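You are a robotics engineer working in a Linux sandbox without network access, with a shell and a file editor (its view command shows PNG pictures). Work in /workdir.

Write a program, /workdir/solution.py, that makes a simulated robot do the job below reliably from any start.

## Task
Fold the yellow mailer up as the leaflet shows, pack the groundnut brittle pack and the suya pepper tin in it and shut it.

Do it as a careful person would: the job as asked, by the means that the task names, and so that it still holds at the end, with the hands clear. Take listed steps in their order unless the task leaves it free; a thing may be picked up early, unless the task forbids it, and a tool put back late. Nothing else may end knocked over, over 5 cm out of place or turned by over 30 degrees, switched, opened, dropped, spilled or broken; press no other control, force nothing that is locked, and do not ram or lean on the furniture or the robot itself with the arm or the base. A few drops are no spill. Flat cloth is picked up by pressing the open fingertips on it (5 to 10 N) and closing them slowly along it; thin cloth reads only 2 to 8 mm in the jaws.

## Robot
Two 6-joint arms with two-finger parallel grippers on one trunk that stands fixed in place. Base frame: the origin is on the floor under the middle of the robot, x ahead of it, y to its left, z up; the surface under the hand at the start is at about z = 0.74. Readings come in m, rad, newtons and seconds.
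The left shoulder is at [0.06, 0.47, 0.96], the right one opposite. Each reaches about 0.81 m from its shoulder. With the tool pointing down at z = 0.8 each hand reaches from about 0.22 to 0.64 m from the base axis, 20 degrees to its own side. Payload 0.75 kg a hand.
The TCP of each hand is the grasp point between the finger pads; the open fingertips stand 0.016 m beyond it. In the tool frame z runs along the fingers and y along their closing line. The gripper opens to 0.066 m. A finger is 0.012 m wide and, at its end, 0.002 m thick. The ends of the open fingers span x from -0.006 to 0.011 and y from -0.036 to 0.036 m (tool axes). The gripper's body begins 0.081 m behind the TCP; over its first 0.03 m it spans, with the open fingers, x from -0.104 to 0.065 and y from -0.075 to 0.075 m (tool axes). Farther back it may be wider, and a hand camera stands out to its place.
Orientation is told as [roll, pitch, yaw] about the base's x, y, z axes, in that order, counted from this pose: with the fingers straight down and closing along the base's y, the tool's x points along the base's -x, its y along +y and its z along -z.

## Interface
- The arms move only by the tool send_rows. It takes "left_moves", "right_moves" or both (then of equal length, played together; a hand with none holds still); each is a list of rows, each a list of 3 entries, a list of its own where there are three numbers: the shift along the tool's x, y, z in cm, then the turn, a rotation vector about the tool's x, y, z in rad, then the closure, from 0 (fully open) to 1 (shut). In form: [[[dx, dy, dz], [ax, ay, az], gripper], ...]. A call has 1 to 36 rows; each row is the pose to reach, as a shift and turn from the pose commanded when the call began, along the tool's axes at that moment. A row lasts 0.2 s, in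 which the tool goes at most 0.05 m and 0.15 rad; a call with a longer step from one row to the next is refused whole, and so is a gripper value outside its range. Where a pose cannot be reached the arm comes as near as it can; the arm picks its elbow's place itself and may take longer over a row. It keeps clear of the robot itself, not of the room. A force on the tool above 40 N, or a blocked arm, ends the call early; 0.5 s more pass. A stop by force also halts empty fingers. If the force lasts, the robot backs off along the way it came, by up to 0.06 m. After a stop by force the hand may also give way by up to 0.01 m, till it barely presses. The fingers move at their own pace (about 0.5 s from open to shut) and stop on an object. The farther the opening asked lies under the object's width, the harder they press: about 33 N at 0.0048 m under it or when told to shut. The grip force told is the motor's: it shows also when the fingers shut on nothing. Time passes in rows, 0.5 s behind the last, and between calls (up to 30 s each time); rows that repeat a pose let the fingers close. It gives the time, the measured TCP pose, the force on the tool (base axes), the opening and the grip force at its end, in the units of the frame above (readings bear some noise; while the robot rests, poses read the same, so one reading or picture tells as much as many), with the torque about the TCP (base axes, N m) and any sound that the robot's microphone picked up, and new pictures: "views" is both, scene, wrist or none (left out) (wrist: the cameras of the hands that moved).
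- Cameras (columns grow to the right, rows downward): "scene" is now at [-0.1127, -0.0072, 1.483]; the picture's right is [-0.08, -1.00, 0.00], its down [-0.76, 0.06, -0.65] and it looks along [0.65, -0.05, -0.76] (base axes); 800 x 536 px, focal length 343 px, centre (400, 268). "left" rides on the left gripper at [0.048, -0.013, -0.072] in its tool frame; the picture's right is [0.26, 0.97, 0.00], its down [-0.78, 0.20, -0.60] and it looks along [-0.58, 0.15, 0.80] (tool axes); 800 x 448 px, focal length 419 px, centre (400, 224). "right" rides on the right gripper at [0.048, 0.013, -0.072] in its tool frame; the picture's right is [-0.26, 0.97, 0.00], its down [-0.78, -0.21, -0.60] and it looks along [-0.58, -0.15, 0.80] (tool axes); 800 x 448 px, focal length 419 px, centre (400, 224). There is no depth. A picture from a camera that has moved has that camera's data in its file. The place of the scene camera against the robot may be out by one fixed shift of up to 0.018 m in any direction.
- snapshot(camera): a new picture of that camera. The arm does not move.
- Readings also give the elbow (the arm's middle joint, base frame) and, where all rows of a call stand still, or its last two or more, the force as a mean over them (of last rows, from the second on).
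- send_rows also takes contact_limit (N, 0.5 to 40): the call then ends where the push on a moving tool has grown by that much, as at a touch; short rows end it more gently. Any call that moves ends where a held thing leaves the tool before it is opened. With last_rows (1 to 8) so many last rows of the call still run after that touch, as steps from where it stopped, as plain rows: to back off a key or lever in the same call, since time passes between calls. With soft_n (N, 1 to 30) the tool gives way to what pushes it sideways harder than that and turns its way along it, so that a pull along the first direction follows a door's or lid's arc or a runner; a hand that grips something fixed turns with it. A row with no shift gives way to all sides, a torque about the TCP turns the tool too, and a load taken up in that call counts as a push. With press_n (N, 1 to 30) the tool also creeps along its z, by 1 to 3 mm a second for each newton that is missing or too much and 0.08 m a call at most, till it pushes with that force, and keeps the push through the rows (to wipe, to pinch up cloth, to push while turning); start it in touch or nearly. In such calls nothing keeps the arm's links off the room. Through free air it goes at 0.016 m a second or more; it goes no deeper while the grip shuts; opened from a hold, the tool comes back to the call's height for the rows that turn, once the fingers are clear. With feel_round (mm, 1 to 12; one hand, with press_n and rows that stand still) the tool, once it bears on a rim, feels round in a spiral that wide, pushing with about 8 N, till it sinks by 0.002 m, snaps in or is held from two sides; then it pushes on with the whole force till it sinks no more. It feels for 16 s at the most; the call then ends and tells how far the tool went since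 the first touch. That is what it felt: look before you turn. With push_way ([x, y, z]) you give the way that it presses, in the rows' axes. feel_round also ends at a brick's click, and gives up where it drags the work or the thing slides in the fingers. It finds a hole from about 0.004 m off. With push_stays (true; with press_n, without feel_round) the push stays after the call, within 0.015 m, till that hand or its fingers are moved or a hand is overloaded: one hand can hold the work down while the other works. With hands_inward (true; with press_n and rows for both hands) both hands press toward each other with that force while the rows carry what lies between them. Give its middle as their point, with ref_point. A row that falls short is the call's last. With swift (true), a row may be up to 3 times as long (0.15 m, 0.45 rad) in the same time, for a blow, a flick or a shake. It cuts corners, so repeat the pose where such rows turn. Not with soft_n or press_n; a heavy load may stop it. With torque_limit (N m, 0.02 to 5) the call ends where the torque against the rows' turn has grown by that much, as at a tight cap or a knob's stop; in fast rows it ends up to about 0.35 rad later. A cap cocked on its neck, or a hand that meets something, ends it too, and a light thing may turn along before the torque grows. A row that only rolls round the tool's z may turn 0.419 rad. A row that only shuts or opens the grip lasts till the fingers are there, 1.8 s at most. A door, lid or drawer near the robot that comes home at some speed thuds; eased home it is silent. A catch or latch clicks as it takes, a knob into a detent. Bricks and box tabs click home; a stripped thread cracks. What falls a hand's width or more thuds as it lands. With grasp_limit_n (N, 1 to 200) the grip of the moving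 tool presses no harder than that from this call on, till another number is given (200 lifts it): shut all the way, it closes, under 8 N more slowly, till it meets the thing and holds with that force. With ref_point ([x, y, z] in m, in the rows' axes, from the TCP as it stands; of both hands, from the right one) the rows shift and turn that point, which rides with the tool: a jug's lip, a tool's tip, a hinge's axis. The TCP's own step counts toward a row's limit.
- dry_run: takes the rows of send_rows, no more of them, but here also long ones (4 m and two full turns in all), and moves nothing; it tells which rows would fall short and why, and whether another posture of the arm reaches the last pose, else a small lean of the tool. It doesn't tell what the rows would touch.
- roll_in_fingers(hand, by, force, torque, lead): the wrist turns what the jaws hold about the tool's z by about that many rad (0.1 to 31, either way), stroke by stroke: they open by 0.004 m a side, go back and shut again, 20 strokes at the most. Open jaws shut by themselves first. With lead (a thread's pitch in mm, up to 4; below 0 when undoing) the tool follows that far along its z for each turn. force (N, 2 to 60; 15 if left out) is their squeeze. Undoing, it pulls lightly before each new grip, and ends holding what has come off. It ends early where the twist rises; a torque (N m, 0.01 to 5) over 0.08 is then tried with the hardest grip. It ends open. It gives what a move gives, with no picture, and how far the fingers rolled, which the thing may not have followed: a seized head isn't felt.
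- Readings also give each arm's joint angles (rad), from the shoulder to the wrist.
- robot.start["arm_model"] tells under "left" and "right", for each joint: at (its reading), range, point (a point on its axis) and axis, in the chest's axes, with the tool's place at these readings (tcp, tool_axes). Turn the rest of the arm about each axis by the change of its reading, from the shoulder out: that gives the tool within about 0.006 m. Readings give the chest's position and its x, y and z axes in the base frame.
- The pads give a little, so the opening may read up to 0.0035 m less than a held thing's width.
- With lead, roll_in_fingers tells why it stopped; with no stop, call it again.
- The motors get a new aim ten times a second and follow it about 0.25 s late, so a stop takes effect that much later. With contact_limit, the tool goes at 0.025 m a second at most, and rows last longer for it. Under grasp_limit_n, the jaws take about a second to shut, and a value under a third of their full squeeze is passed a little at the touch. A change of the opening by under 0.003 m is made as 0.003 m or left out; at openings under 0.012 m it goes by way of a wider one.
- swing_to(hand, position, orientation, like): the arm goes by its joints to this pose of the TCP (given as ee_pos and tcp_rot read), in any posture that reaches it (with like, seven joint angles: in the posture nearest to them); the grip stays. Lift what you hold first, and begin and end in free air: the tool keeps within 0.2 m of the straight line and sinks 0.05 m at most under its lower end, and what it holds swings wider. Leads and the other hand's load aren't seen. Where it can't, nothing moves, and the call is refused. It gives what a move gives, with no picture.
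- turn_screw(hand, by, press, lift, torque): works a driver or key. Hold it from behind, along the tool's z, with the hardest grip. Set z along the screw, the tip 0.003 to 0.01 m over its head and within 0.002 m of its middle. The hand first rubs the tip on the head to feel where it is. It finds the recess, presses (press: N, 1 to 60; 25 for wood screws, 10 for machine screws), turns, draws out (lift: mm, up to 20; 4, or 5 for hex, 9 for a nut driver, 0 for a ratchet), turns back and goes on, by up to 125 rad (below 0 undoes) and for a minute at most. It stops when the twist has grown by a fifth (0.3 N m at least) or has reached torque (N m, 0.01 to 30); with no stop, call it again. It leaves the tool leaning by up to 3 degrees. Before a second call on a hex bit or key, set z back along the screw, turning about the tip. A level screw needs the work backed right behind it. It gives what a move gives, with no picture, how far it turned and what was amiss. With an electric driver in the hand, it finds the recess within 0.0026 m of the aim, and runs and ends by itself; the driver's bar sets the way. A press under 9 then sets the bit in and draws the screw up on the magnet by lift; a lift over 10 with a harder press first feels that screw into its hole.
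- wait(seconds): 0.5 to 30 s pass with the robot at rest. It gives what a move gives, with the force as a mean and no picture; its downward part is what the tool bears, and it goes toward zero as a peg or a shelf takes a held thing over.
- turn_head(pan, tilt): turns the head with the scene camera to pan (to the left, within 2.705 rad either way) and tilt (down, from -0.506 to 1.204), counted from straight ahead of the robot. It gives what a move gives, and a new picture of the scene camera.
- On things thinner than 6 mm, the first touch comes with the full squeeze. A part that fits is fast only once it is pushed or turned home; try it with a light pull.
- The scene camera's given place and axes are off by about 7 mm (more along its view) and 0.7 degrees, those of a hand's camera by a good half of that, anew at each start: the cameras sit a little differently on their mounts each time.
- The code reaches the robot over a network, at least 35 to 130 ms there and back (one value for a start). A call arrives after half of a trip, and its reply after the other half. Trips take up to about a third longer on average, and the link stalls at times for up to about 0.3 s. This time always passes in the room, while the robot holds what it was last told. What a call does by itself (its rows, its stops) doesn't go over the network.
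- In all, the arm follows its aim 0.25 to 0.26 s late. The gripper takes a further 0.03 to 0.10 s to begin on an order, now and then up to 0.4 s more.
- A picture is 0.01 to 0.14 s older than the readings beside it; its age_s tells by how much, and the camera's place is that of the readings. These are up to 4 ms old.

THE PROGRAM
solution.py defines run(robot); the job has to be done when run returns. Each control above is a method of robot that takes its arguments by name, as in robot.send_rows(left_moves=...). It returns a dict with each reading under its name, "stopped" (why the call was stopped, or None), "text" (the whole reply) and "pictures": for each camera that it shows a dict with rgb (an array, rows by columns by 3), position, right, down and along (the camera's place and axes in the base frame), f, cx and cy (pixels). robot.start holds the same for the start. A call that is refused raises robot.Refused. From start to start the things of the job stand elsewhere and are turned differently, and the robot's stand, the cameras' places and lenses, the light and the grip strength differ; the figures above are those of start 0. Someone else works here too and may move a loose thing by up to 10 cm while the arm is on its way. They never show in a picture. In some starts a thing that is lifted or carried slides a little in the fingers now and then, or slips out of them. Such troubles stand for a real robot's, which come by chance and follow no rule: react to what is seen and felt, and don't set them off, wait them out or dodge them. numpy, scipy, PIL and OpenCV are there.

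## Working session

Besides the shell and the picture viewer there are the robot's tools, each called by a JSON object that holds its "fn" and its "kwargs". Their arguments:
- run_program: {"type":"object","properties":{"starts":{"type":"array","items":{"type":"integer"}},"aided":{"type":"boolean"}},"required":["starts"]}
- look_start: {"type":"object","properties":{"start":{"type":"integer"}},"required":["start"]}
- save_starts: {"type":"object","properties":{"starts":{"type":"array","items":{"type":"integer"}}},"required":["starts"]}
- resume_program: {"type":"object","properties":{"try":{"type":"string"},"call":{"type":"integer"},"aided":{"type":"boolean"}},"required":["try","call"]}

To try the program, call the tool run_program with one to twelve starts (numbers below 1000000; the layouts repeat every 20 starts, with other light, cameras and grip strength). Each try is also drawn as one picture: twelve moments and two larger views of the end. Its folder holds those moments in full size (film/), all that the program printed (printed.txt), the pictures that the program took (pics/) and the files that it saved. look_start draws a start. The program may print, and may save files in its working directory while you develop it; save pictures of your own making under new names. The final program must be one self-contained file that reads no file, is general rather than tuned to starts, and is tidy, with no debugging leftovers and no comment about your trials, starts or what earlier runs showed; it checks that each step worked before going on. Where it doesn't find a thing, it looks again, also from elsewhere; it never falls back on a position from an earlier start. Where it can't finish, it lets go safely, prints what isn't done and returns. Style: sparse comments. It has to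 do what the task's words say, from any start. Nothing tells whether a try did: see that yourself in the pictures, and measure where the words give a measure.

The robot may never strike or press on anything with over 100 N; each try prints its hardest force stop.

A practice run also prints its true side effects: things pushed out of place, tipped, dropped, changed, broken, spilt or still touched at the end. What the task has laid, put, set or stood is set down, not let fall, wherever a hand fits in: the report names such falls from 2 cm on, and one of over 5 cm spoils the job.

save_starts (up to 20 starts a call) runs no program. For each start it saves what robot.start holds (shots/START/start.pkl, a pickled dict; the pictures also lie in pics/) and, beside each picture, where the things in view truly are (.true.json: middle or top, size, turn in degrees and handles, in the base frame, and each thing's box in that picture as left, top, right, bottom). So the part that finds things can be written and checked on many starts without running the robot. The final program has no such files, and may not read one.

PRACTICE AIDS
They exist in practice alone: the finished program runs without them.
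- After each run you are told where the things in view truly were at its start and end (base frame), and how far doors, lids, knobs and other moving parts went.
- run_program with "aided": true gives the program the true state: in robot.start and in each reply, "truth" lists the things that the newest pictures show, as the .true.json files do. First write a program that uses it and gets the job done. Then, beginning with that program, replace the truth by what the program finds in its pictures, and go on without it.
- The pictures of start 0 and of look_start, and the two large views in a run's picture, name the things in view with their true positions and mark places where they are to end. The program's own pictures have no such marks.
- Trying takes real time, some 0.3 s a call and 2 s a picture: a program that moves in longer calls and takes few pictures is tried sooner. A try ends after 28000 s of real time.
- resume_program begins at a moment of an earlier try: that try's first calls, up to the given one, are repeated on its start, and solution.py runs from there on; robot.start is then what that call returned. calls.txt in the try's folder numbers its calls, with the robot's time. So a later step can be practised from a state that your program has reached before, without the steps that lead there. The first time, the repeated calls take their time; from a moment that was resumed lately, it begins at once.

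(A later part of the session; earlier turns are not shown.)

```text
truly, parts that move: yellow mailer right inner wall turns from 90 (shut) to 0 (open) degrees: 0 at the start, 0 to 107.2 on the way, 97.3 at the end; yellow mailer right wall top turns from 90 (shut) to 0 (open) degrees: 0 at the start, 0 to 98.3 on the way, 82 at the end; yellow mailer right outer wall turns from 90 (shut) to 0 (open) degrees: -0 at the start, -0 to 90.4 on the way, 89.6 at the end; yellow mailer left back ear turns from 90 (shut) to 0 (open) degrees: 0 at the start, 0 to 172 on the way, 89.5 at the end; yellow mailer right front ear turns from 90 (shut) to 0 (open) degrees: -0 at the start, -27.8 to 170.5 on the way, 89.5 at the end; yellow mailer left outer wall turns from 90 (shut) to 0 (open) degrees: -0 at the start, -0.2 to 90.4 on the way, 89.6 at the end; yellow mailer left wall top turns from 90 (shut) to 0 (open) degrees: 0 at the start, 0 to 98.5 on the way, 80.8 at the end; yellow mailer right back ear turns from 90 (shut) to 0 (open) degrees: 0 at the start, 0 to 169.4 on the way, 89.5 at the end
The mailer is folded, packed and shut.

start 203: the program ran to its end; ended at 694 s after 244 calls; force stops 0; side effects: none; picture: runs/092_start203/film.png
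truly, at the start (base frame, m): yellow mailer middle [0.324, -0.097, 0.741], turned -61.0 degrees; groundnut brittle pack middle [0.546, -0.266, 0.749], turned 15.0 degrees; yellow mailer inside top [0.327, -0.096, 0.743], turned -61.0 degrees; suya pepper tin middle [0.509, 0.209, 0.749], turned -52.0 degrees; yellow mailer left outer wall middle [0.26, 0.017, 0.741], turned to -0.0 degrees (shut 90.0, open 0.0); yellow mailer left wall top middle [0.243, 0.049, 0.741], turned to 0.0 degrees (shut 90.0, open 0.0); yellow mailer left back ear middle [0.344, 0.052, 0.741], turned to 0.0 degrees (shut 90.0, open 0.0); yellow mailer left inner wall middle [0.226, 0.079, 0.741], turned to 0.0 degrees (shut 90.0, open 0.0); yellow mailer right inner wall middle [0.421, -0.274, 0.741], turned to 0.0 degrees (shut 90.0, open 0.0); yellow mailer right wall top middle [0.404, -0.244, 0.741], turned to 0.0 degrees (shut 90.0, open 0.0); yellow mailer right outer wall middle [0.387, -0.212, 0.741], turned to -0.0 degrees (shut 90.0, open 0.0); yellow mailer right front ear middle [0.303, -0.247, 0.741], turned to -0.0 degrees (shut 90.0, open 0.0); yellow mailer back wall middle [0.404, -0.053, 0.741], turned to -0.0 degrees (shut 90.0, open 0.0); yellow mailer left lid wing middle [0.429, 0.088, 0.741], turned to 0.0 degrees (shut 90.0, open 0.0); yellow mailer right back ear middle [0.461, -0.16, 0.741], turned to 0.0 degrees (shut 90.0, open 0.0); yellow mailer front wall middle [0.244, -0.142, 0.741], turned to 0.0 degrees (shut 90.0, open 0.0)
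truly, at the end (base frame, m): yellow mailer right wall top middle [0.371, -0.104, 0.807], turned to 81.3 degrees (shut 90.0, open 0.0); yellow mailer left wall top middle [0.369, 0.087, 0.807], turned to 81.7 degrees (shut 90.0, open 0.0); yellow mailer right outer wall middle [0.372, -0.107, 0.774], turned to 89.6 degrees (shut 90.0, open 0.0); yellow mailer right lid wing middle [0.372, -0.096, 0.78], turned to 89.1 degrees (shut 90.0, open 0.0); yellow mailer right inner wall middle [0.371, -0.1, 0.776], turned to 98.0 degrees (shut 90.0, open 0.0); yellow mailer left outer wall middle [0.369, 0.09, 0.774], turned to 89.6 degrees (shut 90.0, open 0.0); yellow mailer left lid wing middle [0.369, 0.079, 0.78], turned to 89.1 degrees (shut 90.0, open 0.0); yellow mailer left inner wall middle [0.369, 0.083, 0.775], turned to 97.6 degrees (shut 90.0, open 0.0); yellow mailer lid middle [0.37, -0.008, 0.804], turned to 91.2 degrees (shut 90.0, open 0.0); yellow mailer front wall middle [0.311, -0.009, 0.774], turned to 89.2 degrees (shut 90.0, open 0.0); yellow mailer tuck flap middle [0.314, -0.009, 0.773], turned to 88.4 degrees (shut 90.0, open 0.0); yellow mailer back wall middle [0.428, -0.008, 0.774], turned to 91.1 degrees (shut 90.0, open 0.0); leaflet middle [0.716, 0.415, 0.873], turned -86.0 degrees
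truly, parts that move: yellow mailer left outer wall turns from 90 (shut) to 0 (open) degrees: -0 at the start, -0 to 90.4 on the way, 89.6 at the end; yellow mailer left wall top turns from 90 (shut) to 0 (open) degrees: 0 at the start, 0 to 98.3 on the way, 81.7 at the end; yellow mailer left back ear turns from 90 (shut) to 0 (open) degrees: 0 at the start, 0 to 172 on the way, 89.5 at the end; yellow mailer left inner wall turns from 90 (shut) to 0 (open) degrees: 0 at the start, 0 to 108.8 on the way, 97.6 at the end; yellow mailer right inner wall turns from 90 (shut) to 0 (open) degrees: 0 at the start, 0 to 108.6 on the way, 98 at the end; yellow mailer right wall top turns from 90 (shut) to 0 (open) degrees: 0 at the start, 0 to 98.3 on the way, 81.3 at the end; yellow mailer right outer wall turns from 90 (shut) to 0 (open) degrees: -0 at the start, -0 to 90.4 on the way, 89.6 at the end; yellow mailer right front ear turns from 90 (shut) to 0 (open) degrees: -0 at the start, -22.9 to 169.7 on the way, 89.5 at the end
The mailer is folded, packed and shut.

start 204: the program ran to its end; ended at 690 s after 256 calls; force stops 0; side effects: none; picture: runs/092_start204/film.png
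truly, at the start (base frame, m): yellow mailer middle [0.277, 0.084, 0.741], turned -101.0 degrees; groundnut brittle pack middle [0.599, -0.177, 0.749], turned 88.0 degrees; yellow mailer inside top [0.281, 0.083, 0.743], turned -101.0 degrees; suya pepper tin middle [0.473, 0.272, 0.749], turned -44.0 degrees; yellow mailer left outer wall middle [0.302, 0.212, 0.741], turned to -0.0 degrees (shut 90.0, open 0.0); yellow mailer left back ear middle [0.389, 0.185, 0.741], turned to 0.0 degrees (shut 90.0, open 0.0); yellow mailer left wall top middle [0.309, 0.248, 0.741], turned to 0.0 degrees (shut 90.0, open 0.0); yellow mailer back wall middle [0.366, 0.066, 0.741], turned to -0.0 degrees (shut 90.0, open 0.0); yellow mailer left front ear middle [0.212, 0.22, 0.741], turned to -0.0 degrees (shut 90.0, open 0.0); yellow mailer left inner wall middle [0.316, 0.282, 0.741], turned to 0.0 degrees (shut 90.0, open 0.0); yellow mailer right wall top middle [0.244, -0.08, 0.741], turned to 0.0 degrees (shut 90.0, open 0.0); yellow mailer front wall middle [0.187, 0.102, 0.741], turned to 0.0 degrees (shut 90.0, open 0.0); yellow mailer right outer wall middle [0.251, -0.045, 0.741], turned to -0.0 degrees (shut 90.0, open 0.0); yellow mailer right inner wall middle [0.237, -0.114, 0.741], turned to 0.0 degrees (shut 90.0, open 0.0); yellow mailer right back ear middle [0.341, -0.053, 0.741], turned to 0.0 degrees (shut 90.0, open 0.0); yellow mailer left lid wing middle [0.477, 0.157, 0.741], turned to 0.0 degrees (shut 90.0, open 0.0)
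truly, at the end (base frame, m): yellow mailer left wall top middle [0.372, 0.097, 0.807], turned to 83.1 degrees (shut 90.0, open 0.0); yellow mailer right wall top middle [0.377, -0.093, 0.807], turned to 80.4 degrees (shut 90.0, open 0.0); yellow mailer left outer wall middle [0.372, 0.1, 0.774], turned to 89.6 degrees (shut 90.0, open 0.0); yellow mailer left lid wing middle [0.373, 0.089, 0.78], turned to 89.1 degrees (shut 90.0, open 0.0); yellow mailer left inner wall middle [0.372, 0.093, 0.775], turned to 96.2 degrees (shut 90.0, open 0.0); yellow mailer right outer wall middle [0.377, -0.097, 0.774], turned to 89.6 degrees (shut 90.0, open 0.0); yellow mailer right lid wing middle [0.378, -0.085, 0.78], turned to 89.1 degrees (shut 90.0, open 0.0); yellow mailer right inner wall middle [0.377, -0.089, 0.776], turned to 98.9 degrees (shut 90.0, open 0.0); yellow mailer lid middle [0.375, 0.002, 0.804], turned to 91.5 degrees (shut 90.0, open 0.0); yellow mailer front wall middle [0.315, 0.0, 0.774], turned to 89.4 degrees (shut 90.0, open 0.0); yellow mailer tuck flap middle [0.318, 0.0, 0.773], turned to 88.1 degrees (shut 90.0, open 0.0); yellow mailer back wall middle [0.433, 0.004, 0.774], turned to 90.8 degrees (shut 90.0, open 0.0); leaflet middle [0.755, 0.268, 0.873], turned -80.0 degrees
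truly, parts that move: yellow mailer left outer wall turns from 90 (shut) to 0 (open) degrees: -0 at the start, -0 to 90.4 on the way, 89.6 at the end; yellow mailer left back ear turns from 90 (shut) to 0 (open) degrees: 0 at the start, 0 to 165.6 on the way, 89.5 at the end; yellow mailer left wall top turns from 90 (shut) to 0 (open) degrees: 0 at the start, -0.1 to 98.4 on the way, 83.1 at the end; yellow mailer back wall turns from 90 (shut) to 0 (open) degrees: -0 at the start, -0.1 to 92.3 on the way, 90.8 at the end; yellow mailer left front ear turns from 90 (shut) to 0 (open) degrees: -0 at the start, -36.1 to 170.7 on the way, 89.5 at the end; yellow mailer left inner wall turns from 90 (shut) to 0 (open) degrees: 0 at the start, 0 to 108.2 on the way, 96.2 at the end; yellow mailer right wall top turns from 90 (shut) to 0 (open) degrees: 0 at the start, -0.1 to 98.7 on the way, 80.4 at the end; yellow mailer front wall turns from 90 (shut) to 0 (open) degrees: 0 at the start, 0 to 150.3 on the way, 89.4 at the end
The mailer is folded, packed and shut.

start 205: the program ran to its end; ended at 170 s after 84 calls; force stops 0; side effects: none; picture: runs/092_start205/film.png
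truly, at the start (base frame, m): yellow mailer middle [0.396, -0.092, 0.741], turned -130.0 degrees; groundnut brittle pack middle [0.464, -0.383, 0.749], turned 91.0 degrees; yellow mailer inside top [0.399, -0.095, 0.743], turned -130.0 degrees; suya pepper tin middle [0.417, 0.206, 0.749], turned 48.0 degrees; yellow mailer left front ear middle [0.405, 0.059, 0.741], turned to -0.0 degrees (shut 90.0, open 0.0); yellow mailer front wall middle [0.326, -0.034, 0.741], turned to 0.0 degrees (shut 90.0, open 0.0); yellow mailer left outer wall middle [0.48, 0.008, 0.741], turned to -0.0 degrees (shut 90.0, open 0.0); yellow mailer left wall top middle [0.503, 0.036, 0.741], turned to 0.0 degrees (shut 90.0, open 0.0); yellow mailer right back ear middle [0.387, -0.243, 0.741], turned to 0.0 degrees (shut 90.0, open 0.0); yellow mailer right outer wall middle [0.312, -0.193, 0.741], turned to -0.0 degrees (shut 90.0, open 0.0); yellow mailer right wall top middle [0.289, -0.22, 0.741], turned to 0.0 degrees (shut 90.0, open 0.0); yellow mailer left inner wall middle [0.526, 0.063, 0.741], turned to 0.0 degrees (shut 90.0, open 0.0); yellow mailer right inner wall middle [0.266, -0.247, 0.741], turned to 0.0 degrees (shut 90.0, open 0.0); yellow mailer right lid wing middle [0.464, -0.294, 0.741], turned to 0.0 degrees (shut 90.0, open 0.0); yellow mailer back wall middle [0.466, -0.151, 0.741], turned to -0.0 degrees (shut 90.0, open 0.0); yellow mailer right front ear middle [0.249, -0.127, 0.741], turned to -0.0 degrees (shut 90.0, open 0.0)
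truly, at the end (base frame, m): yellow mailer middle [0.365, -0.004, 0.742], turned -92.0 degrees; groundnut brittle pack middle [0.402, -0.459, 0.749], turned 91.0 degrees; yellow mailer inside top [0.369, -0.004, 0.743], turned -92.0 degrees; suya pepper tin middle [0.405, 0.454, 0.749], turned 58.0 degrees; yellow mailer right inner wall middle [0.357, -0.206, 0.742], turned to -0.0 degrees (shut 90.0, open 0.0); yellow mailer left inner wall middle [0.373, 0.198, 0.742], turned to 0.0 degrees (shut 90.0, open 0.0); yellow mailer right wall top middle [0.359, -0.171, 0.742], turned to 0.2 degrees (shut 90.0, open 0.0); yellow mailer left wall top middle [0.371, 0.163, 0.742], turned to 0.1 degrees (shut 90.0, open 0.0); yellow mailer right outer wall middle [0.36, -0.135, 0.741], turned to -0.0 degrees (shut 90.0, open 0.0); yellow mailer left outer wall middle [0.37, 0.127, 0.741], turned to 0.0 degrees (shut 90.0, open 0.0); yellow mailer left front ear middle [0.28, 0.121, 0.742], turned to 0.0 degrees (shut 90.0, open 0.0); yellow mailer right front ear middle [0.27, -0.122, 0.742], turned to 0.0 degrees (shut 90.0, open 0.0); yellow mailer right back ear middle [0.45, -0.129, 0.742], turned to 0.0 degrees (shut 90.0, open 0.0); yellow mailer left back ear middle [0.46, 0.114, 0.742], turned to 0.0 degrees (shut 90.0, open 0.0); yellow mailer right lid wing middle [0.543, -0.122, 0.742], turned to 0.0 degrees (shut 90.0, open 0.0); yellow mailer left lid wing middle [0.551, 0.1, 0.742], turned to 0.0 degrees (shut 90.0, open 0.0)
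truly, parts that move: yellow mailer left front ear turns from 90 (shut) to 0 (open) degrees: -0 at the start, -0 to -0 on the way, 0 at the end; yellow mailer front wall turns from 90 (shut) to 0 (open) degrees: 0 at the start, 0 to 0 on the way, 0 at the end; yellow mailer left outer wall turns from 90 (shut) to 0 (open) degrees: -0 at the start, -0 to -0 on the way, 0 at the end; yellow mailer left wall top turns from 90 (shut) to 0 (open) degrees: 0 at the start, 0 to 0.1 on the way, 0.1 at the end; yellow mailer right back ear turns from 90 (shut) to 0 (open) degrees: 0 at the start, 0 to 0 on the way, 0 at the end; yellow mailer right outer wall turns from 90 (shut) to 0 (open) degrees: -0 at the start, -0 to -0 on the way, -0 at the end; yellow mailer right wall top turns from 90 (shut) to 0 (open) degrees: 0 at the start, 0 to 0.2 on the way, 0.2 at the end; yellow mailer left inner wall turns from 90 (shut) to 0 (open) degrees: 0 at the start, 0 to 0 on the way, 0 at the end
Could not lay the blank straight: it did not work in 8 tries. Not done: lay the blank straight; raise the front wall; fold the ears in; raise the back wall and roll one side in; roll the other side in; pack the goods; fold the lid's wings and flap and shut it.

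start 206: the program ran to its end; ended at 983 s after 384 calls; force stops 1, the hardest at 40 N; side effects: none; picture: runs/092_start206/film.png
truly, at the start (base frame, m): yellow mailer middle [0.289, 0.003, 0.741], turned -95.0 degrees; groundnut brittle pack middle [0.474, -0.292, 0.749], turned 38.0 degrees; yellow mailer inside top [0.293, 0.003, 0.743], turned -95.0 degrees; suya pepper tin middle [0.467, 0.274, 0.749], turned 111.0 degrees; yellow mailer right back ear middle [0.369, -0.125, 0.741], turned to 0.0 degrees (shut 90.0, open 0.0); yellow mailer right outer wall middle [0.278, -0.127, 0.741], turned to -0.0 degrees (shut 90.0, open 0.0); yellow mailer right wall top middle [0.276, -0.163, 0.741], turned to 0.0 degrees (shut 90.0, open 0.0); yellow mailer right inner wall middle [0.273, -0.198, 0.741], turned to 0.0 degrees (shut 90.0, open 0.0); yellow mailer back wall middle [0.381, -0.004, 0.741], turned to -0.0 degrees (shut 90.0, open 0.0); yellow mailer right lid wing middle [0.461, -0.122, 0.741], turned to 0.0 degrees (shut 90.0, open 0.0); yellow mailer lid middle [0.47, -0.012, 0.741], turned to -0.0 degrees (shut 90.0, open 0.0); yellow mailer front wall middle [0.198, 0.011, 0.741], turned to 0.0 degrees (shut 90.0, open 0.0); yellow mailer left outer wall middle [0.3, 0.134, 0.741], turned to -0.0 degrees (shut 90.0, open 0.0); yellow mailer left wall top middle [0.303, 0.17, 0.741], turned to 0.0 degrees (shut 90.0, open 0.0); yellow mailer left inner wall middle [0.306, 0.205, 0.741], turned to 0.0 degrees (shut 90.0, open 0.0); yellow mailer left back ear middle [0.389, 0.117, 0.741], turned to 0.0 degrees (shut 90.0, open 0.0)
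truly, at the end (base frame, m): yellow mailer middle [0.348, -0.04, 0.741], turned -98.0 degrees; groundnut brittle pack middle [0.401, -0.454, 0.749], turned 39.0 degrees; yellow mailer inside top [0.352, -0.04, 0.743], turned -98.0 degrees; suya pepper tin middle [0.396, 0.457, 0.749], turned 121.0 degrees; yellow mailer right inner wall middle [0.32, -0.24, 0.742], turned to 0.0 degrees (shut 90.0, open 0.0); yellow mailer right wall top middle [0.325, -0.205, 0.742], turned to 0.3 degrees (shut 90.0, open 0.0); yellow mailer right lid wing middle [0.479, -0.17, 0.827], turned to 0.2 degrees (shut 90.0, open 0.0); yellow mailer right back ear middle [0.398, -0.144, 0.782], turned to 86.9 degrees (shut 90.0, open 0.0); yellow mailer right outer wall middle [0.33, -0.169, 0.742], turned to 0.0 degrees (shut 90.0, open 0.0); yellow mailer right front ear middle [0.301, -0.129, 0.774], turned to 90.5 degrees (shut 90.0, open 0.0); yellow mailer left inner wall middle [0.376, 0.161, 0.742], turned to 0.0 degrees (shut 90.0, open 0.0); yellow mailer left wall top middle [0.371, 0.126, 0.742], turned to -0.0 degrees (shut 90.0, open 0.0); yellow mailer left outer wall middle [0.366, 0.09, 0.742], turned to 0.0 degrees (shut 90.0, open 0.0); yellow mailer left front ear middle [0.327, 0.058, 0.774], turned to 91.1 degrees (shut 90.0, open 0.0); yellow mailer lid middle [0.494, -0.06, 0.826], turned to -0.0 degrees (shut 90.0, open 0.0); yellow mailer left back ear middle [0.424, 0.047, 0.782], turned to 87.5 degrees (shut 90.0, open 0.0)
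truly, parts that move: yellow mailer right back ear turns from 90 (shut) to 0 (open) degrees: 0 at the start, 0 to 166.6 on the way, 86.9 at the end; yellow mailer right outer wall turns from 90 (shut) to 0 (open) degrees: -0 at the start, -0 to 0.1 on the way, 0 at the end; yellow mailer right wall top turns from 90 (shut) to 0 (open) degrees: 0 at the start, -0.1 to 0.3 on the way, 0.3 at the end; yellow mailer right inner wall turns from 90 (shut) to 0 (open) degrees: 0 at the start, 0 to 0.1 on the way, 0 at the end; yellow mailer back wall turns from 90 (shut) to 0 (open) degrees: -0 at the start, -0.1 to 92.3 on the way, 43.7 at the end; yellow mailer right lid wing turns from 90 (shut) to 0 (open) degrees: 0 at the start, 0 to 0.2 on the way, 0.2 at the end; yellow mailer lid turns from 90 (shut) to 0 (open) degrees: -0 at the start, -0 to 0.1 on the way, -0 at the end; yellow mailer front wall turns from 90 (shut) to 0 (open) degrees: 0 at the start, 0 to 148.3 on the way, 87.4 at the end
Could not raise the back wall and roll one side in: it did not work in 4 tries. Not done: raise the back wall and roll one side in; roll the other side in; pack the goods; fold the lid's wings and flap and shut it.

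start 207: the program ran to its end; ended at 677 s after 231 calls; force stops 0; side effects: none; picture: runs/092_start207/film.png
truly, at the start (base frame, m): yellow mailer middle [0.326, 0.051, 0.741], turned -53.0 degrees; groundnut brittle pack middle [0.649, -0.106, 0.749], turned 170.0 degrees; yellow mailer inside top [0.329, 0.054, 0.743], turned -53.0 degrees; suya pepper tin middle [0.467, 0.34, 0.749], turned -117.0 degrees; yellow mailer left lid wing middle [0.404, 0.25, 0.741], turned to 0.0 degrees (shut 90.0, open 0.0); yellow mailer lid middle [0.471, 0.161, 0.741], turned to -0.0 degrees (shut 90.0, open 0.0); yellow mailer left back ear middle [0.324, 0.202, 0.741], turned to 0.0 degrees (shut 90.0, open 0.0); yellow mailer tuck flap middle [0.539, 0.213, 0.741], turned to -0.0 degrees (shut 90.0, open 0.0); yellow mailer back wall middle [0.399, 0.107, 0.741], turned to -0.0 degrees (shut 90.0, open 0.0); yellow mailer left outer wall middle [0.247, 0.155, 0.741], turned to -0.0 degrees (shut 90.0, open 0.0); yellow mailer left wall top middle [0.225, 0.184, 0.741], turned to 0.0 degrees (shut 90.0, open 0.0); yellow mailer left inner wall middle [0.204, 0.212, 0.741], turned to 0.0 degrees (shut 90.0, open 0.0); yellow mailer right lid wing middle [0.538, 0.073, 0.741], turned to 0.0 degrees (shut 90.0, open 0.0); leaflet middle [0.752, 0.293, 0.873], turned -86.0 degrees; yellow mailer right back ear middle [0.471, 0.009, 0.741], turned to 0.0 degrees (shut 90.0, open 0.0); yellow mailer front wall middle [0.254, -0.004, 0.741], turned to 0.0 degrees (shut 90.0, open 0.0)
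truly, at the end (base frame, m): yellow mailer left wall top middle [0.374, 0.097, 0.807], turned to 80.3 degrees (shut 90.0, open 0.0); yellow mailer right wall top middle [0.378, -0.093, 0.807], turned to 83.2 degrees (shut 90.0, open 0.0); yellow mailer left outer wall middle [0.374, 0.101, 0.774], turned to 89.7 degrees (shut 90.0, open 0.0); yellow mailer right outer wall middle [0.378, -0.096, 0.774], turned to 89.6 degrees (shut 90.0, open 0.0); yellow mailer left lid wing middle [0.376, 0.09, 0.78], turned to 89.1 degrees (shut 90.0, open 0.0); yellow mailer right lid wing middle [0.379, -0.085, 0.78], turned to 89.1 degrees (shut 90.0, open 0.0); yellow mailer left inner wall middle [0.375, 0.094, 0.776], turned to 99.0 degrees (shut 90.0, open 0.0); yellow mailer right inner wall middle [0.378, -0.089, 0.775], turned to 96.1 degrees (shut 90.0, open 0.0); yellow mailer lid middle [0.377, 0.002, 0.804], turned to 91.5 degrees (shut 90.0, open 0.0); yellow mailer front wall middle [0.317, 0.001, 0.774], turned to 89.4 degrees (shut 90.0, open 0.0); yellow mailer tuck flap middle [0.32, 0.001, 0.773], turned to 88.1 degrees (shut 90.0, open 0.0); yellow mailer back wall middle [0.435, 0.003, 0.774], turned to 90.8 degrees (shut 90.0, open 0.0); leaflet middle [0.752, 0.293, 0.873], turned -86.0 degrees
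truly, parts that move: yellow mailer left lid wing turns from 90 (shut) to 0 (open) degrees: 0 at the start, -0.2 to 91.4 on the way, 89.1 at the end; yellow mailer lid turns from 90 (shut) to 0 (open) degrees: -0 at the start, -34.7 to 91.5 on the way, 91.5 at the end; yellow mailer left back ear turns from 90 (shut) to 0 (open) degrees: 0 at the start, 0 to 166.8 on the way, 89.5 at the end; yellow mailer tuck flap turns from 90 (shut) to 0 (open) degrees: -0 at the start, -3.7 to 127.8 on the way, 88.1 at the end; yellow mailer back wall turns from 90 (shut) to 0 (open) degrees: -0 at the start, -0 to 92.3 on the way, 90.8 at the end; yellow mailer left outer wall turns from 90 (shut) to 0 (open) degrees: -0 at the start, -0.1 to 90.4 on the way, 89.7 at the end; yellow mailer left wall top turns from 90 (shut) to 0 (open) degrees: 0 at the start, 0 to 99.4 on the way, 80.3 at the end; yellow mailer left inner wall turns from 90 (shut) to 0 (open) degrees: 0 at the start, 0 to 109.3 on the way, 99 at the end
The mailer is folded, packed and shut.

start 208: the program ran to its end; ended at 814 s after 285 calls; force stops 2, the hardest at 40 N; side effects: none; picture: runs/092_start208/film.png
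truly, at the start (base frame, m): yellow mailer middle [0.382, 0.054, 0.741], turned -51.0 degrees; groundnut brittle pack middle [0.612, -0.193, 0.749], turned -64.0 degrees; yellow mailer inside top [0.385, 0.056, 0.743], turned -51.0 degrees; suya pepper tin middle [0.409, 0.412, 0.749], turned -42.0 degrees; yellow mailer left back ear middle [0.375, 0.205, 0.741], turned to 0.0 degrees (shut 90.0, open 0.0); yellow mailer left wall top middle [0.277, 0.183, 0.741], turned to 0.0 degrees (shut 90.0, open 0.0); yellow mailer left inner wall middle [0.254, 0.21, 0.741], turned to 0.0 degrees (shut 90.0, open 0.0); yellow mailer left outer wall middle [0.299, 0.155, 0.741], turned to -0.0 degrees (shut 90.0, open 0.0); yellow mailer left lid wing middle [0.453, 0.255, 0.741], turned to 0.0 degrees (shut 90.0, open 0.0); yellow mailer back wall middle [0.453, 0.112, 0.741], turned to -0.0 degrees (shut 90.0, open 0.0); yellow mailer left front ear middle [0.236, 0.091, 0.741], turned to -0.0 degrees (shut 90.0, open 0.0); yellow mailer lid middle [0.523, 0.168, 0.741], turned to -0.0 degrees (shut 90.0, open 0.0); yellow mailer front wall middle [0.311, -0.004, 0.741], turned to 0.0 degrees (shut 90.0, open 0.0); yellow mailer tuck flap middle [0.59, 0.223, 0.741], turned to -0.0 degrees (shut 90.0, open 0.0); yellow mailer right back ear middle [0.529, 0.017, 0.741], turned to 0.0 degrees (shut 90.0, open 0.0); yellow mailer right lid wing middle [0.593, 0.082, 0.741], turned to 0.0 degrees (shut 90.0, open 0.0)
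truly, at the end (base frame, m): yellow mailer left wall top middle [0.356, 0.096, 0.807], turned to 83.6 degrees (shut 90.0, open 0.0); yellow mailer right wall top middle [0.358, -0.094, 0.807], turned to 80.3 degrees (shut 90.0, open 0.0); yellow mailer left outer wall middle [0.356, 0.1, 0.774], turned to 89.6 degrees (shut 90.0, open 0.0); yellow mailer right outer wall middle [0.358, -0.097, 0.774], turned to 89.7 degrees (shut 90.0, open 0.0); yellow mailer left lid wing middle [0.357, 0.089, 0.78], turned to 89.1 degrees (shut 90.0, open 0.0); yellow mailer right lid wing middle [0.359, -0.086, 0.78], turned to 89.1 degrees (shut 90.0, open 0.0); yellow mailer left inner wall middle [0.356, 0.093, 0.775], turned to 95.7 degrees (shut 90.0, open 0.0); yellow mailer right inner wall middle [0.358, -0.09, 0.776], turned to 99.0 degrees (shut 90.0, open 0.0); yellow mailer lid middle [0.358, 0.001, 0.804], turned to 91.5 degrees (shut 90.0, open 0.0); yellow mailer front wall middle [0.298, 0.001, 0.774], turned to 89.4 degrees (shut 90.0, open 0.0); yellow mailer tuck flap middle [0.301, 0.001, 0.773], turned to 88.1 degrees (shut 90.0, open 0.0); yellow mailer back wall middle [0.415, 0.002, 0.774], turned to 90.8 degrees (shut 90.0, open 0.0); leaflet middle [0.689, 0.47, 0.873], turned -81.0 degrees
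truly, parts that move: yellow mailer left back ear turns from 90 (shut) to 0 (open) degrees: 0 at the start, 0 to 165.1 on the way, 89.5 at the end; yellow mailer left wall top turns from 90 (shut) to 0 (open) degrees: 0 at the start, -0.1 to 98.5 on the way, 83.6 at the end; yellow mailer left inner wall turns from 90 (shut) to 0 (open) degrees: 0 at the start, 0 to 103.7 on the way, 95.7 at the end; yellow mailer left outer wall turns from 90 (shut) to 0 (open) degrees: -0 at the start, -0 to 90.4 on the way, 89.6 at the end; yellow mailer left lid wing turns from 90 (shut) to 0 (open) degrees: 0 at the start, -3.7 to 91.8 on the way, 89.1 at the end; yellow mailer back wall turns from 90 (shut) to 0 (open) degrees: -0 at the start, -0.1 to 92.3 on the way, 90.8 at the end; yellow mailer left front ear turns from 90 (shut) to 0 (open) degrees: -0 at the start, -35.5 to 171.1 on the way, 89.5 at the end; yellow mailer lid turns from 90 (shut) to 0 (open) degrees: -0 at the start, -34.6 to 91.5 on the way, 91.5 at the end
The mailer is folded, packed and shut.

start 209: the program ran to its end; ended at 669 s after 235 calls; force stops 0; side effects: none; picture: runs/092_start209/film.png
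truly, at the start (base frame, m): yellow mailer middle [0.362, 0.117, 0.741], turned -69.0 degrees; groundnut brittle pack middle [0.523, -0.172, 0.749], turned 175.0 degrees; yellow mailer inside top [0.366, 0.118, 0.743], turned -69.0 degrees; suya pepper tin middle [0.448, 0.384, 0.749], turned 86.0 degrees; yellow mailer right front ear middle [0.322, -0.029, 0.741], turned to -0.0 degrees (shut 90.0, open 0.0); yellow mailer right outer wall middle [0.41, -0.005, 0.741], turned to -0.0 degrees (shut 90.0, open 0.0); yellow mailer right wall top middle [0.423, -0.038, 0.741], turned to 0.0 degrees (shut 90.0, open 0.0); yellow mailer right inner wall middle [0.436, -0.071, 0.741], turned to 0.0 degrees (shut 90.0, open 0.0); yellow mailer front wall middle [0.277, 0.084, 0.741], turned to 0.0 degrees (shut 90.0, open 0.0); yellow mailer left outer wall middle [0.314, 0.239, 0.741], turned to -0.0 degrees (shut 90.0, open 0.0); yellow mailer left back ear middle [0.402, 0.263, 0.741], turned to 0.0 degrees (shut 90.0, open 0.0); yellow mailer left wall top middle [0.301, 0.272, 0.741], turned to 0.0 degrees (shut 90.0, open 0.0); yellow mailer right back ear middle [0.49, 0.037, 0.741], turned to 0.0 degrees (shut 90.0, open 0.0); yellow mailer left inner wall middle [0.288, 0.305, 0.741], turned to 0.0 degrees (shut 90.0, open 0.0); yellow mailer left front ear middle [0.234, 0.197, 0.741], turned to -0.0 degrees (shut 90.0, open 0.0); yellow mailer back wall middle [0.447, 0.15, 0.741], turned to -0.0 degrees (shut 90.0, open 0.0)
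truly, at the end (base frame, m): yellow mailer middle [0.371, -0.001, 0.741], turned -91.0 degrees; yellow mailer right wall top middle [0.37, -0.097, 0.807], turned to 80.2 degrees (shut 90.0, open 0.0); yellow mailer left wall top middle [0.372, 0.094, 0.807], turned to 83.7 degrees (shut 90.0, open 0.0); yellow mailer right outer wall middle [0.37, -0.1, 0.774], turned to 89.7 degrees (shut 90.0, open 0.0); yellow mailer left outer wall middle [0.372, 0.097, 0.774], turned to 89.6 degrees (shut 90.0, open 0.0); yellow mailer right lid wing middle [0.371, -0.089, 0.78], turned to 89.1 degrees (shut 90.0, open 0.0); yellow mailer right inner wall middle [0.37, -0.093, 0.776], turned to 99.1 degrees (shut 90.0, open 0.0); yellow mailer left lid wing middle [0.373, 0.086, 0.78], turned to 89.1 degrees (shut 90.0, open 0.0); yellow mailer left inner wall middle [0.372, 0.09, 0.775], turned to 95.7 degrees (shut 90.0, open 0.0); yellow mailer lid middle [0.371, -0.001, 0.804], turned to 91.4 degrees (shut 90.0, open 0.0); yellow mailer front wall middle [0.311, -0.001, 0.774], turned to 89.4 degrees (shut 90.0, open 0.0); yellow mailer tuck flap middle [0.314, -0.001, 0.773], turned to 88.2 degrees (shut 90.0, open 0.0); yellow mailer back wall middle [0.429, -0.002, 0.774], turned to 90.9 degrees (shut 90.0, open 0.0); leaflet middle [0.779, 0.264, 0.873], turned -92.0 degrees
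truly, parts that move: yellow mailer right front ear turns from 90 (shut) to 0 (open) degrees: -0 at the start, -30 to 169.6 on the way, 89.5 at the end; yellow mailer right outer wall turns from 90 (shut) to 0 (open) degrees: -0 at the start, -0 to 90.4 on the way, 89.7 at the end; yellow mailer right wall top turns from 90 (shut) to 0 (open) degrees: 0 at the start, -0.1 to 98.4 on the way, 80.2 at the end; yellow mailer right inner wall turns from 90 (shut) to 0 (open) degrees: 0 at the start, 0 to 109.5 on the way, 99.1 at the end; yellow mailer front wall turns from 90 (shut) to 0 (open) degrees: 0 at the start, 0 to 148.8 on the way, 89.4 at the end; yellow mailer left outer wall turns from 90 (shut) to 0 (open) degrees: -0 at the start, -0 to 90.4 on the way, 89.6 at the end; yellow mailer left back ear turns from 90 (shut) to 0 (open) degrees: 0 at the start, 0 to 165.9 on the way, 89.5 at the end; yellow mailer left wall top turns from 90 (shut) to 0 (open) degrees: 0 at the start, -0.1 to 98.2 on the way, 83.7 at the end
The mailer is folded, packed and shut.
```

```bash
cd /workdir && ls runs | tail -20 && ls runs/092_start200 && cat mk.py && wc -l src/*
```

```text
089_start143
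089_start144
089_start149
089_start151
089_start153
089_start154
089_start158
089_start159
090_start153
091_start153
092_start200
092_start201
092_start202
092_start203
092_start204
092_start205
092_start206
092_start207
092_start208
092_start209
calls.txt
film
film.png
pics
printed.txt
solution.py
# mk.py exp MARK runprefix file.py | mk.py final | mk.py [first last [runprefix]]  -> solution.py   (env SNAP=0 leaves the extra snapshots out)
import sys,glob,base64,os,re
F=['a_core','b_vision','b2_fit','b3_goods','c_task','d_fold','e_pack','f_run']
S={f:open(f'/workdir/src/{f}.py').read().strip('\n')+'\n\n\n' for f in F+['dbg']}
def build(first=0,last=8,blob='',snap=1,clear=0,exp=''):
    return S['a_core']+S['dbg']+''.join(S[f] for f in F[1:])+exp+'\nEXP=%d\n'%bool(exp)+'_reg()\nFIRST,LAST,SNAP,CLEAR=%d,%d,%d,%d\nBLOB=%r\n'%(first,last,snap,clear,blob)
if __name__=='__main__':
    a=sys.argv[1:]
    if a==['final']: out=''.join(l for l in ''.join(S[f] for f in F).splitlines(True) if '#DBG' not in l).rstrip('\n')+'\n'
    elif a[0]=='exp':
        R=sorted(glob.glob('runs/'+a[2]+'*'))[-1]; print(R,[l for l in open(R+'/log.txt') if l.startswith('== checkpoint %s '%a[1])])
        out=build(0,0,base64.b64encode(open(f'{R}/state_{a[1]}.pkl','rb').read()).decode(),exp=open(a[3]).read())
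    else:
        first,last=(int(a[0]),int(a[1])) if a else (0,8); blob=''
        if first:
            R=sorted(glob.glob('runs/'+a[2]+'*'))[-1]; blob=base64.b64encode(open(f'{R}/state_{first}.pkl','rb').read()).decode()
            print(R,[l for l in open(R+'/log.txt') if l.startswith('== checkpoint %d '%first)])
        out=build(first,last,blob,int(os.environ.get('SNAP',1)))
    open('solution.py','w').write(out); compile(out,'s','exec'); print(out.count('\n'),'lines')
   316 src/a_core.py
   176 src/b2_fit.py
    80 src/b3_goods.py
   284 src/b_vision.py
   145 src/c_task.py
   489 src/d_fold.py
   140 src/dbg.py
   342 src/e_pack.py
    26 src/f_run.py
  1998 total
```

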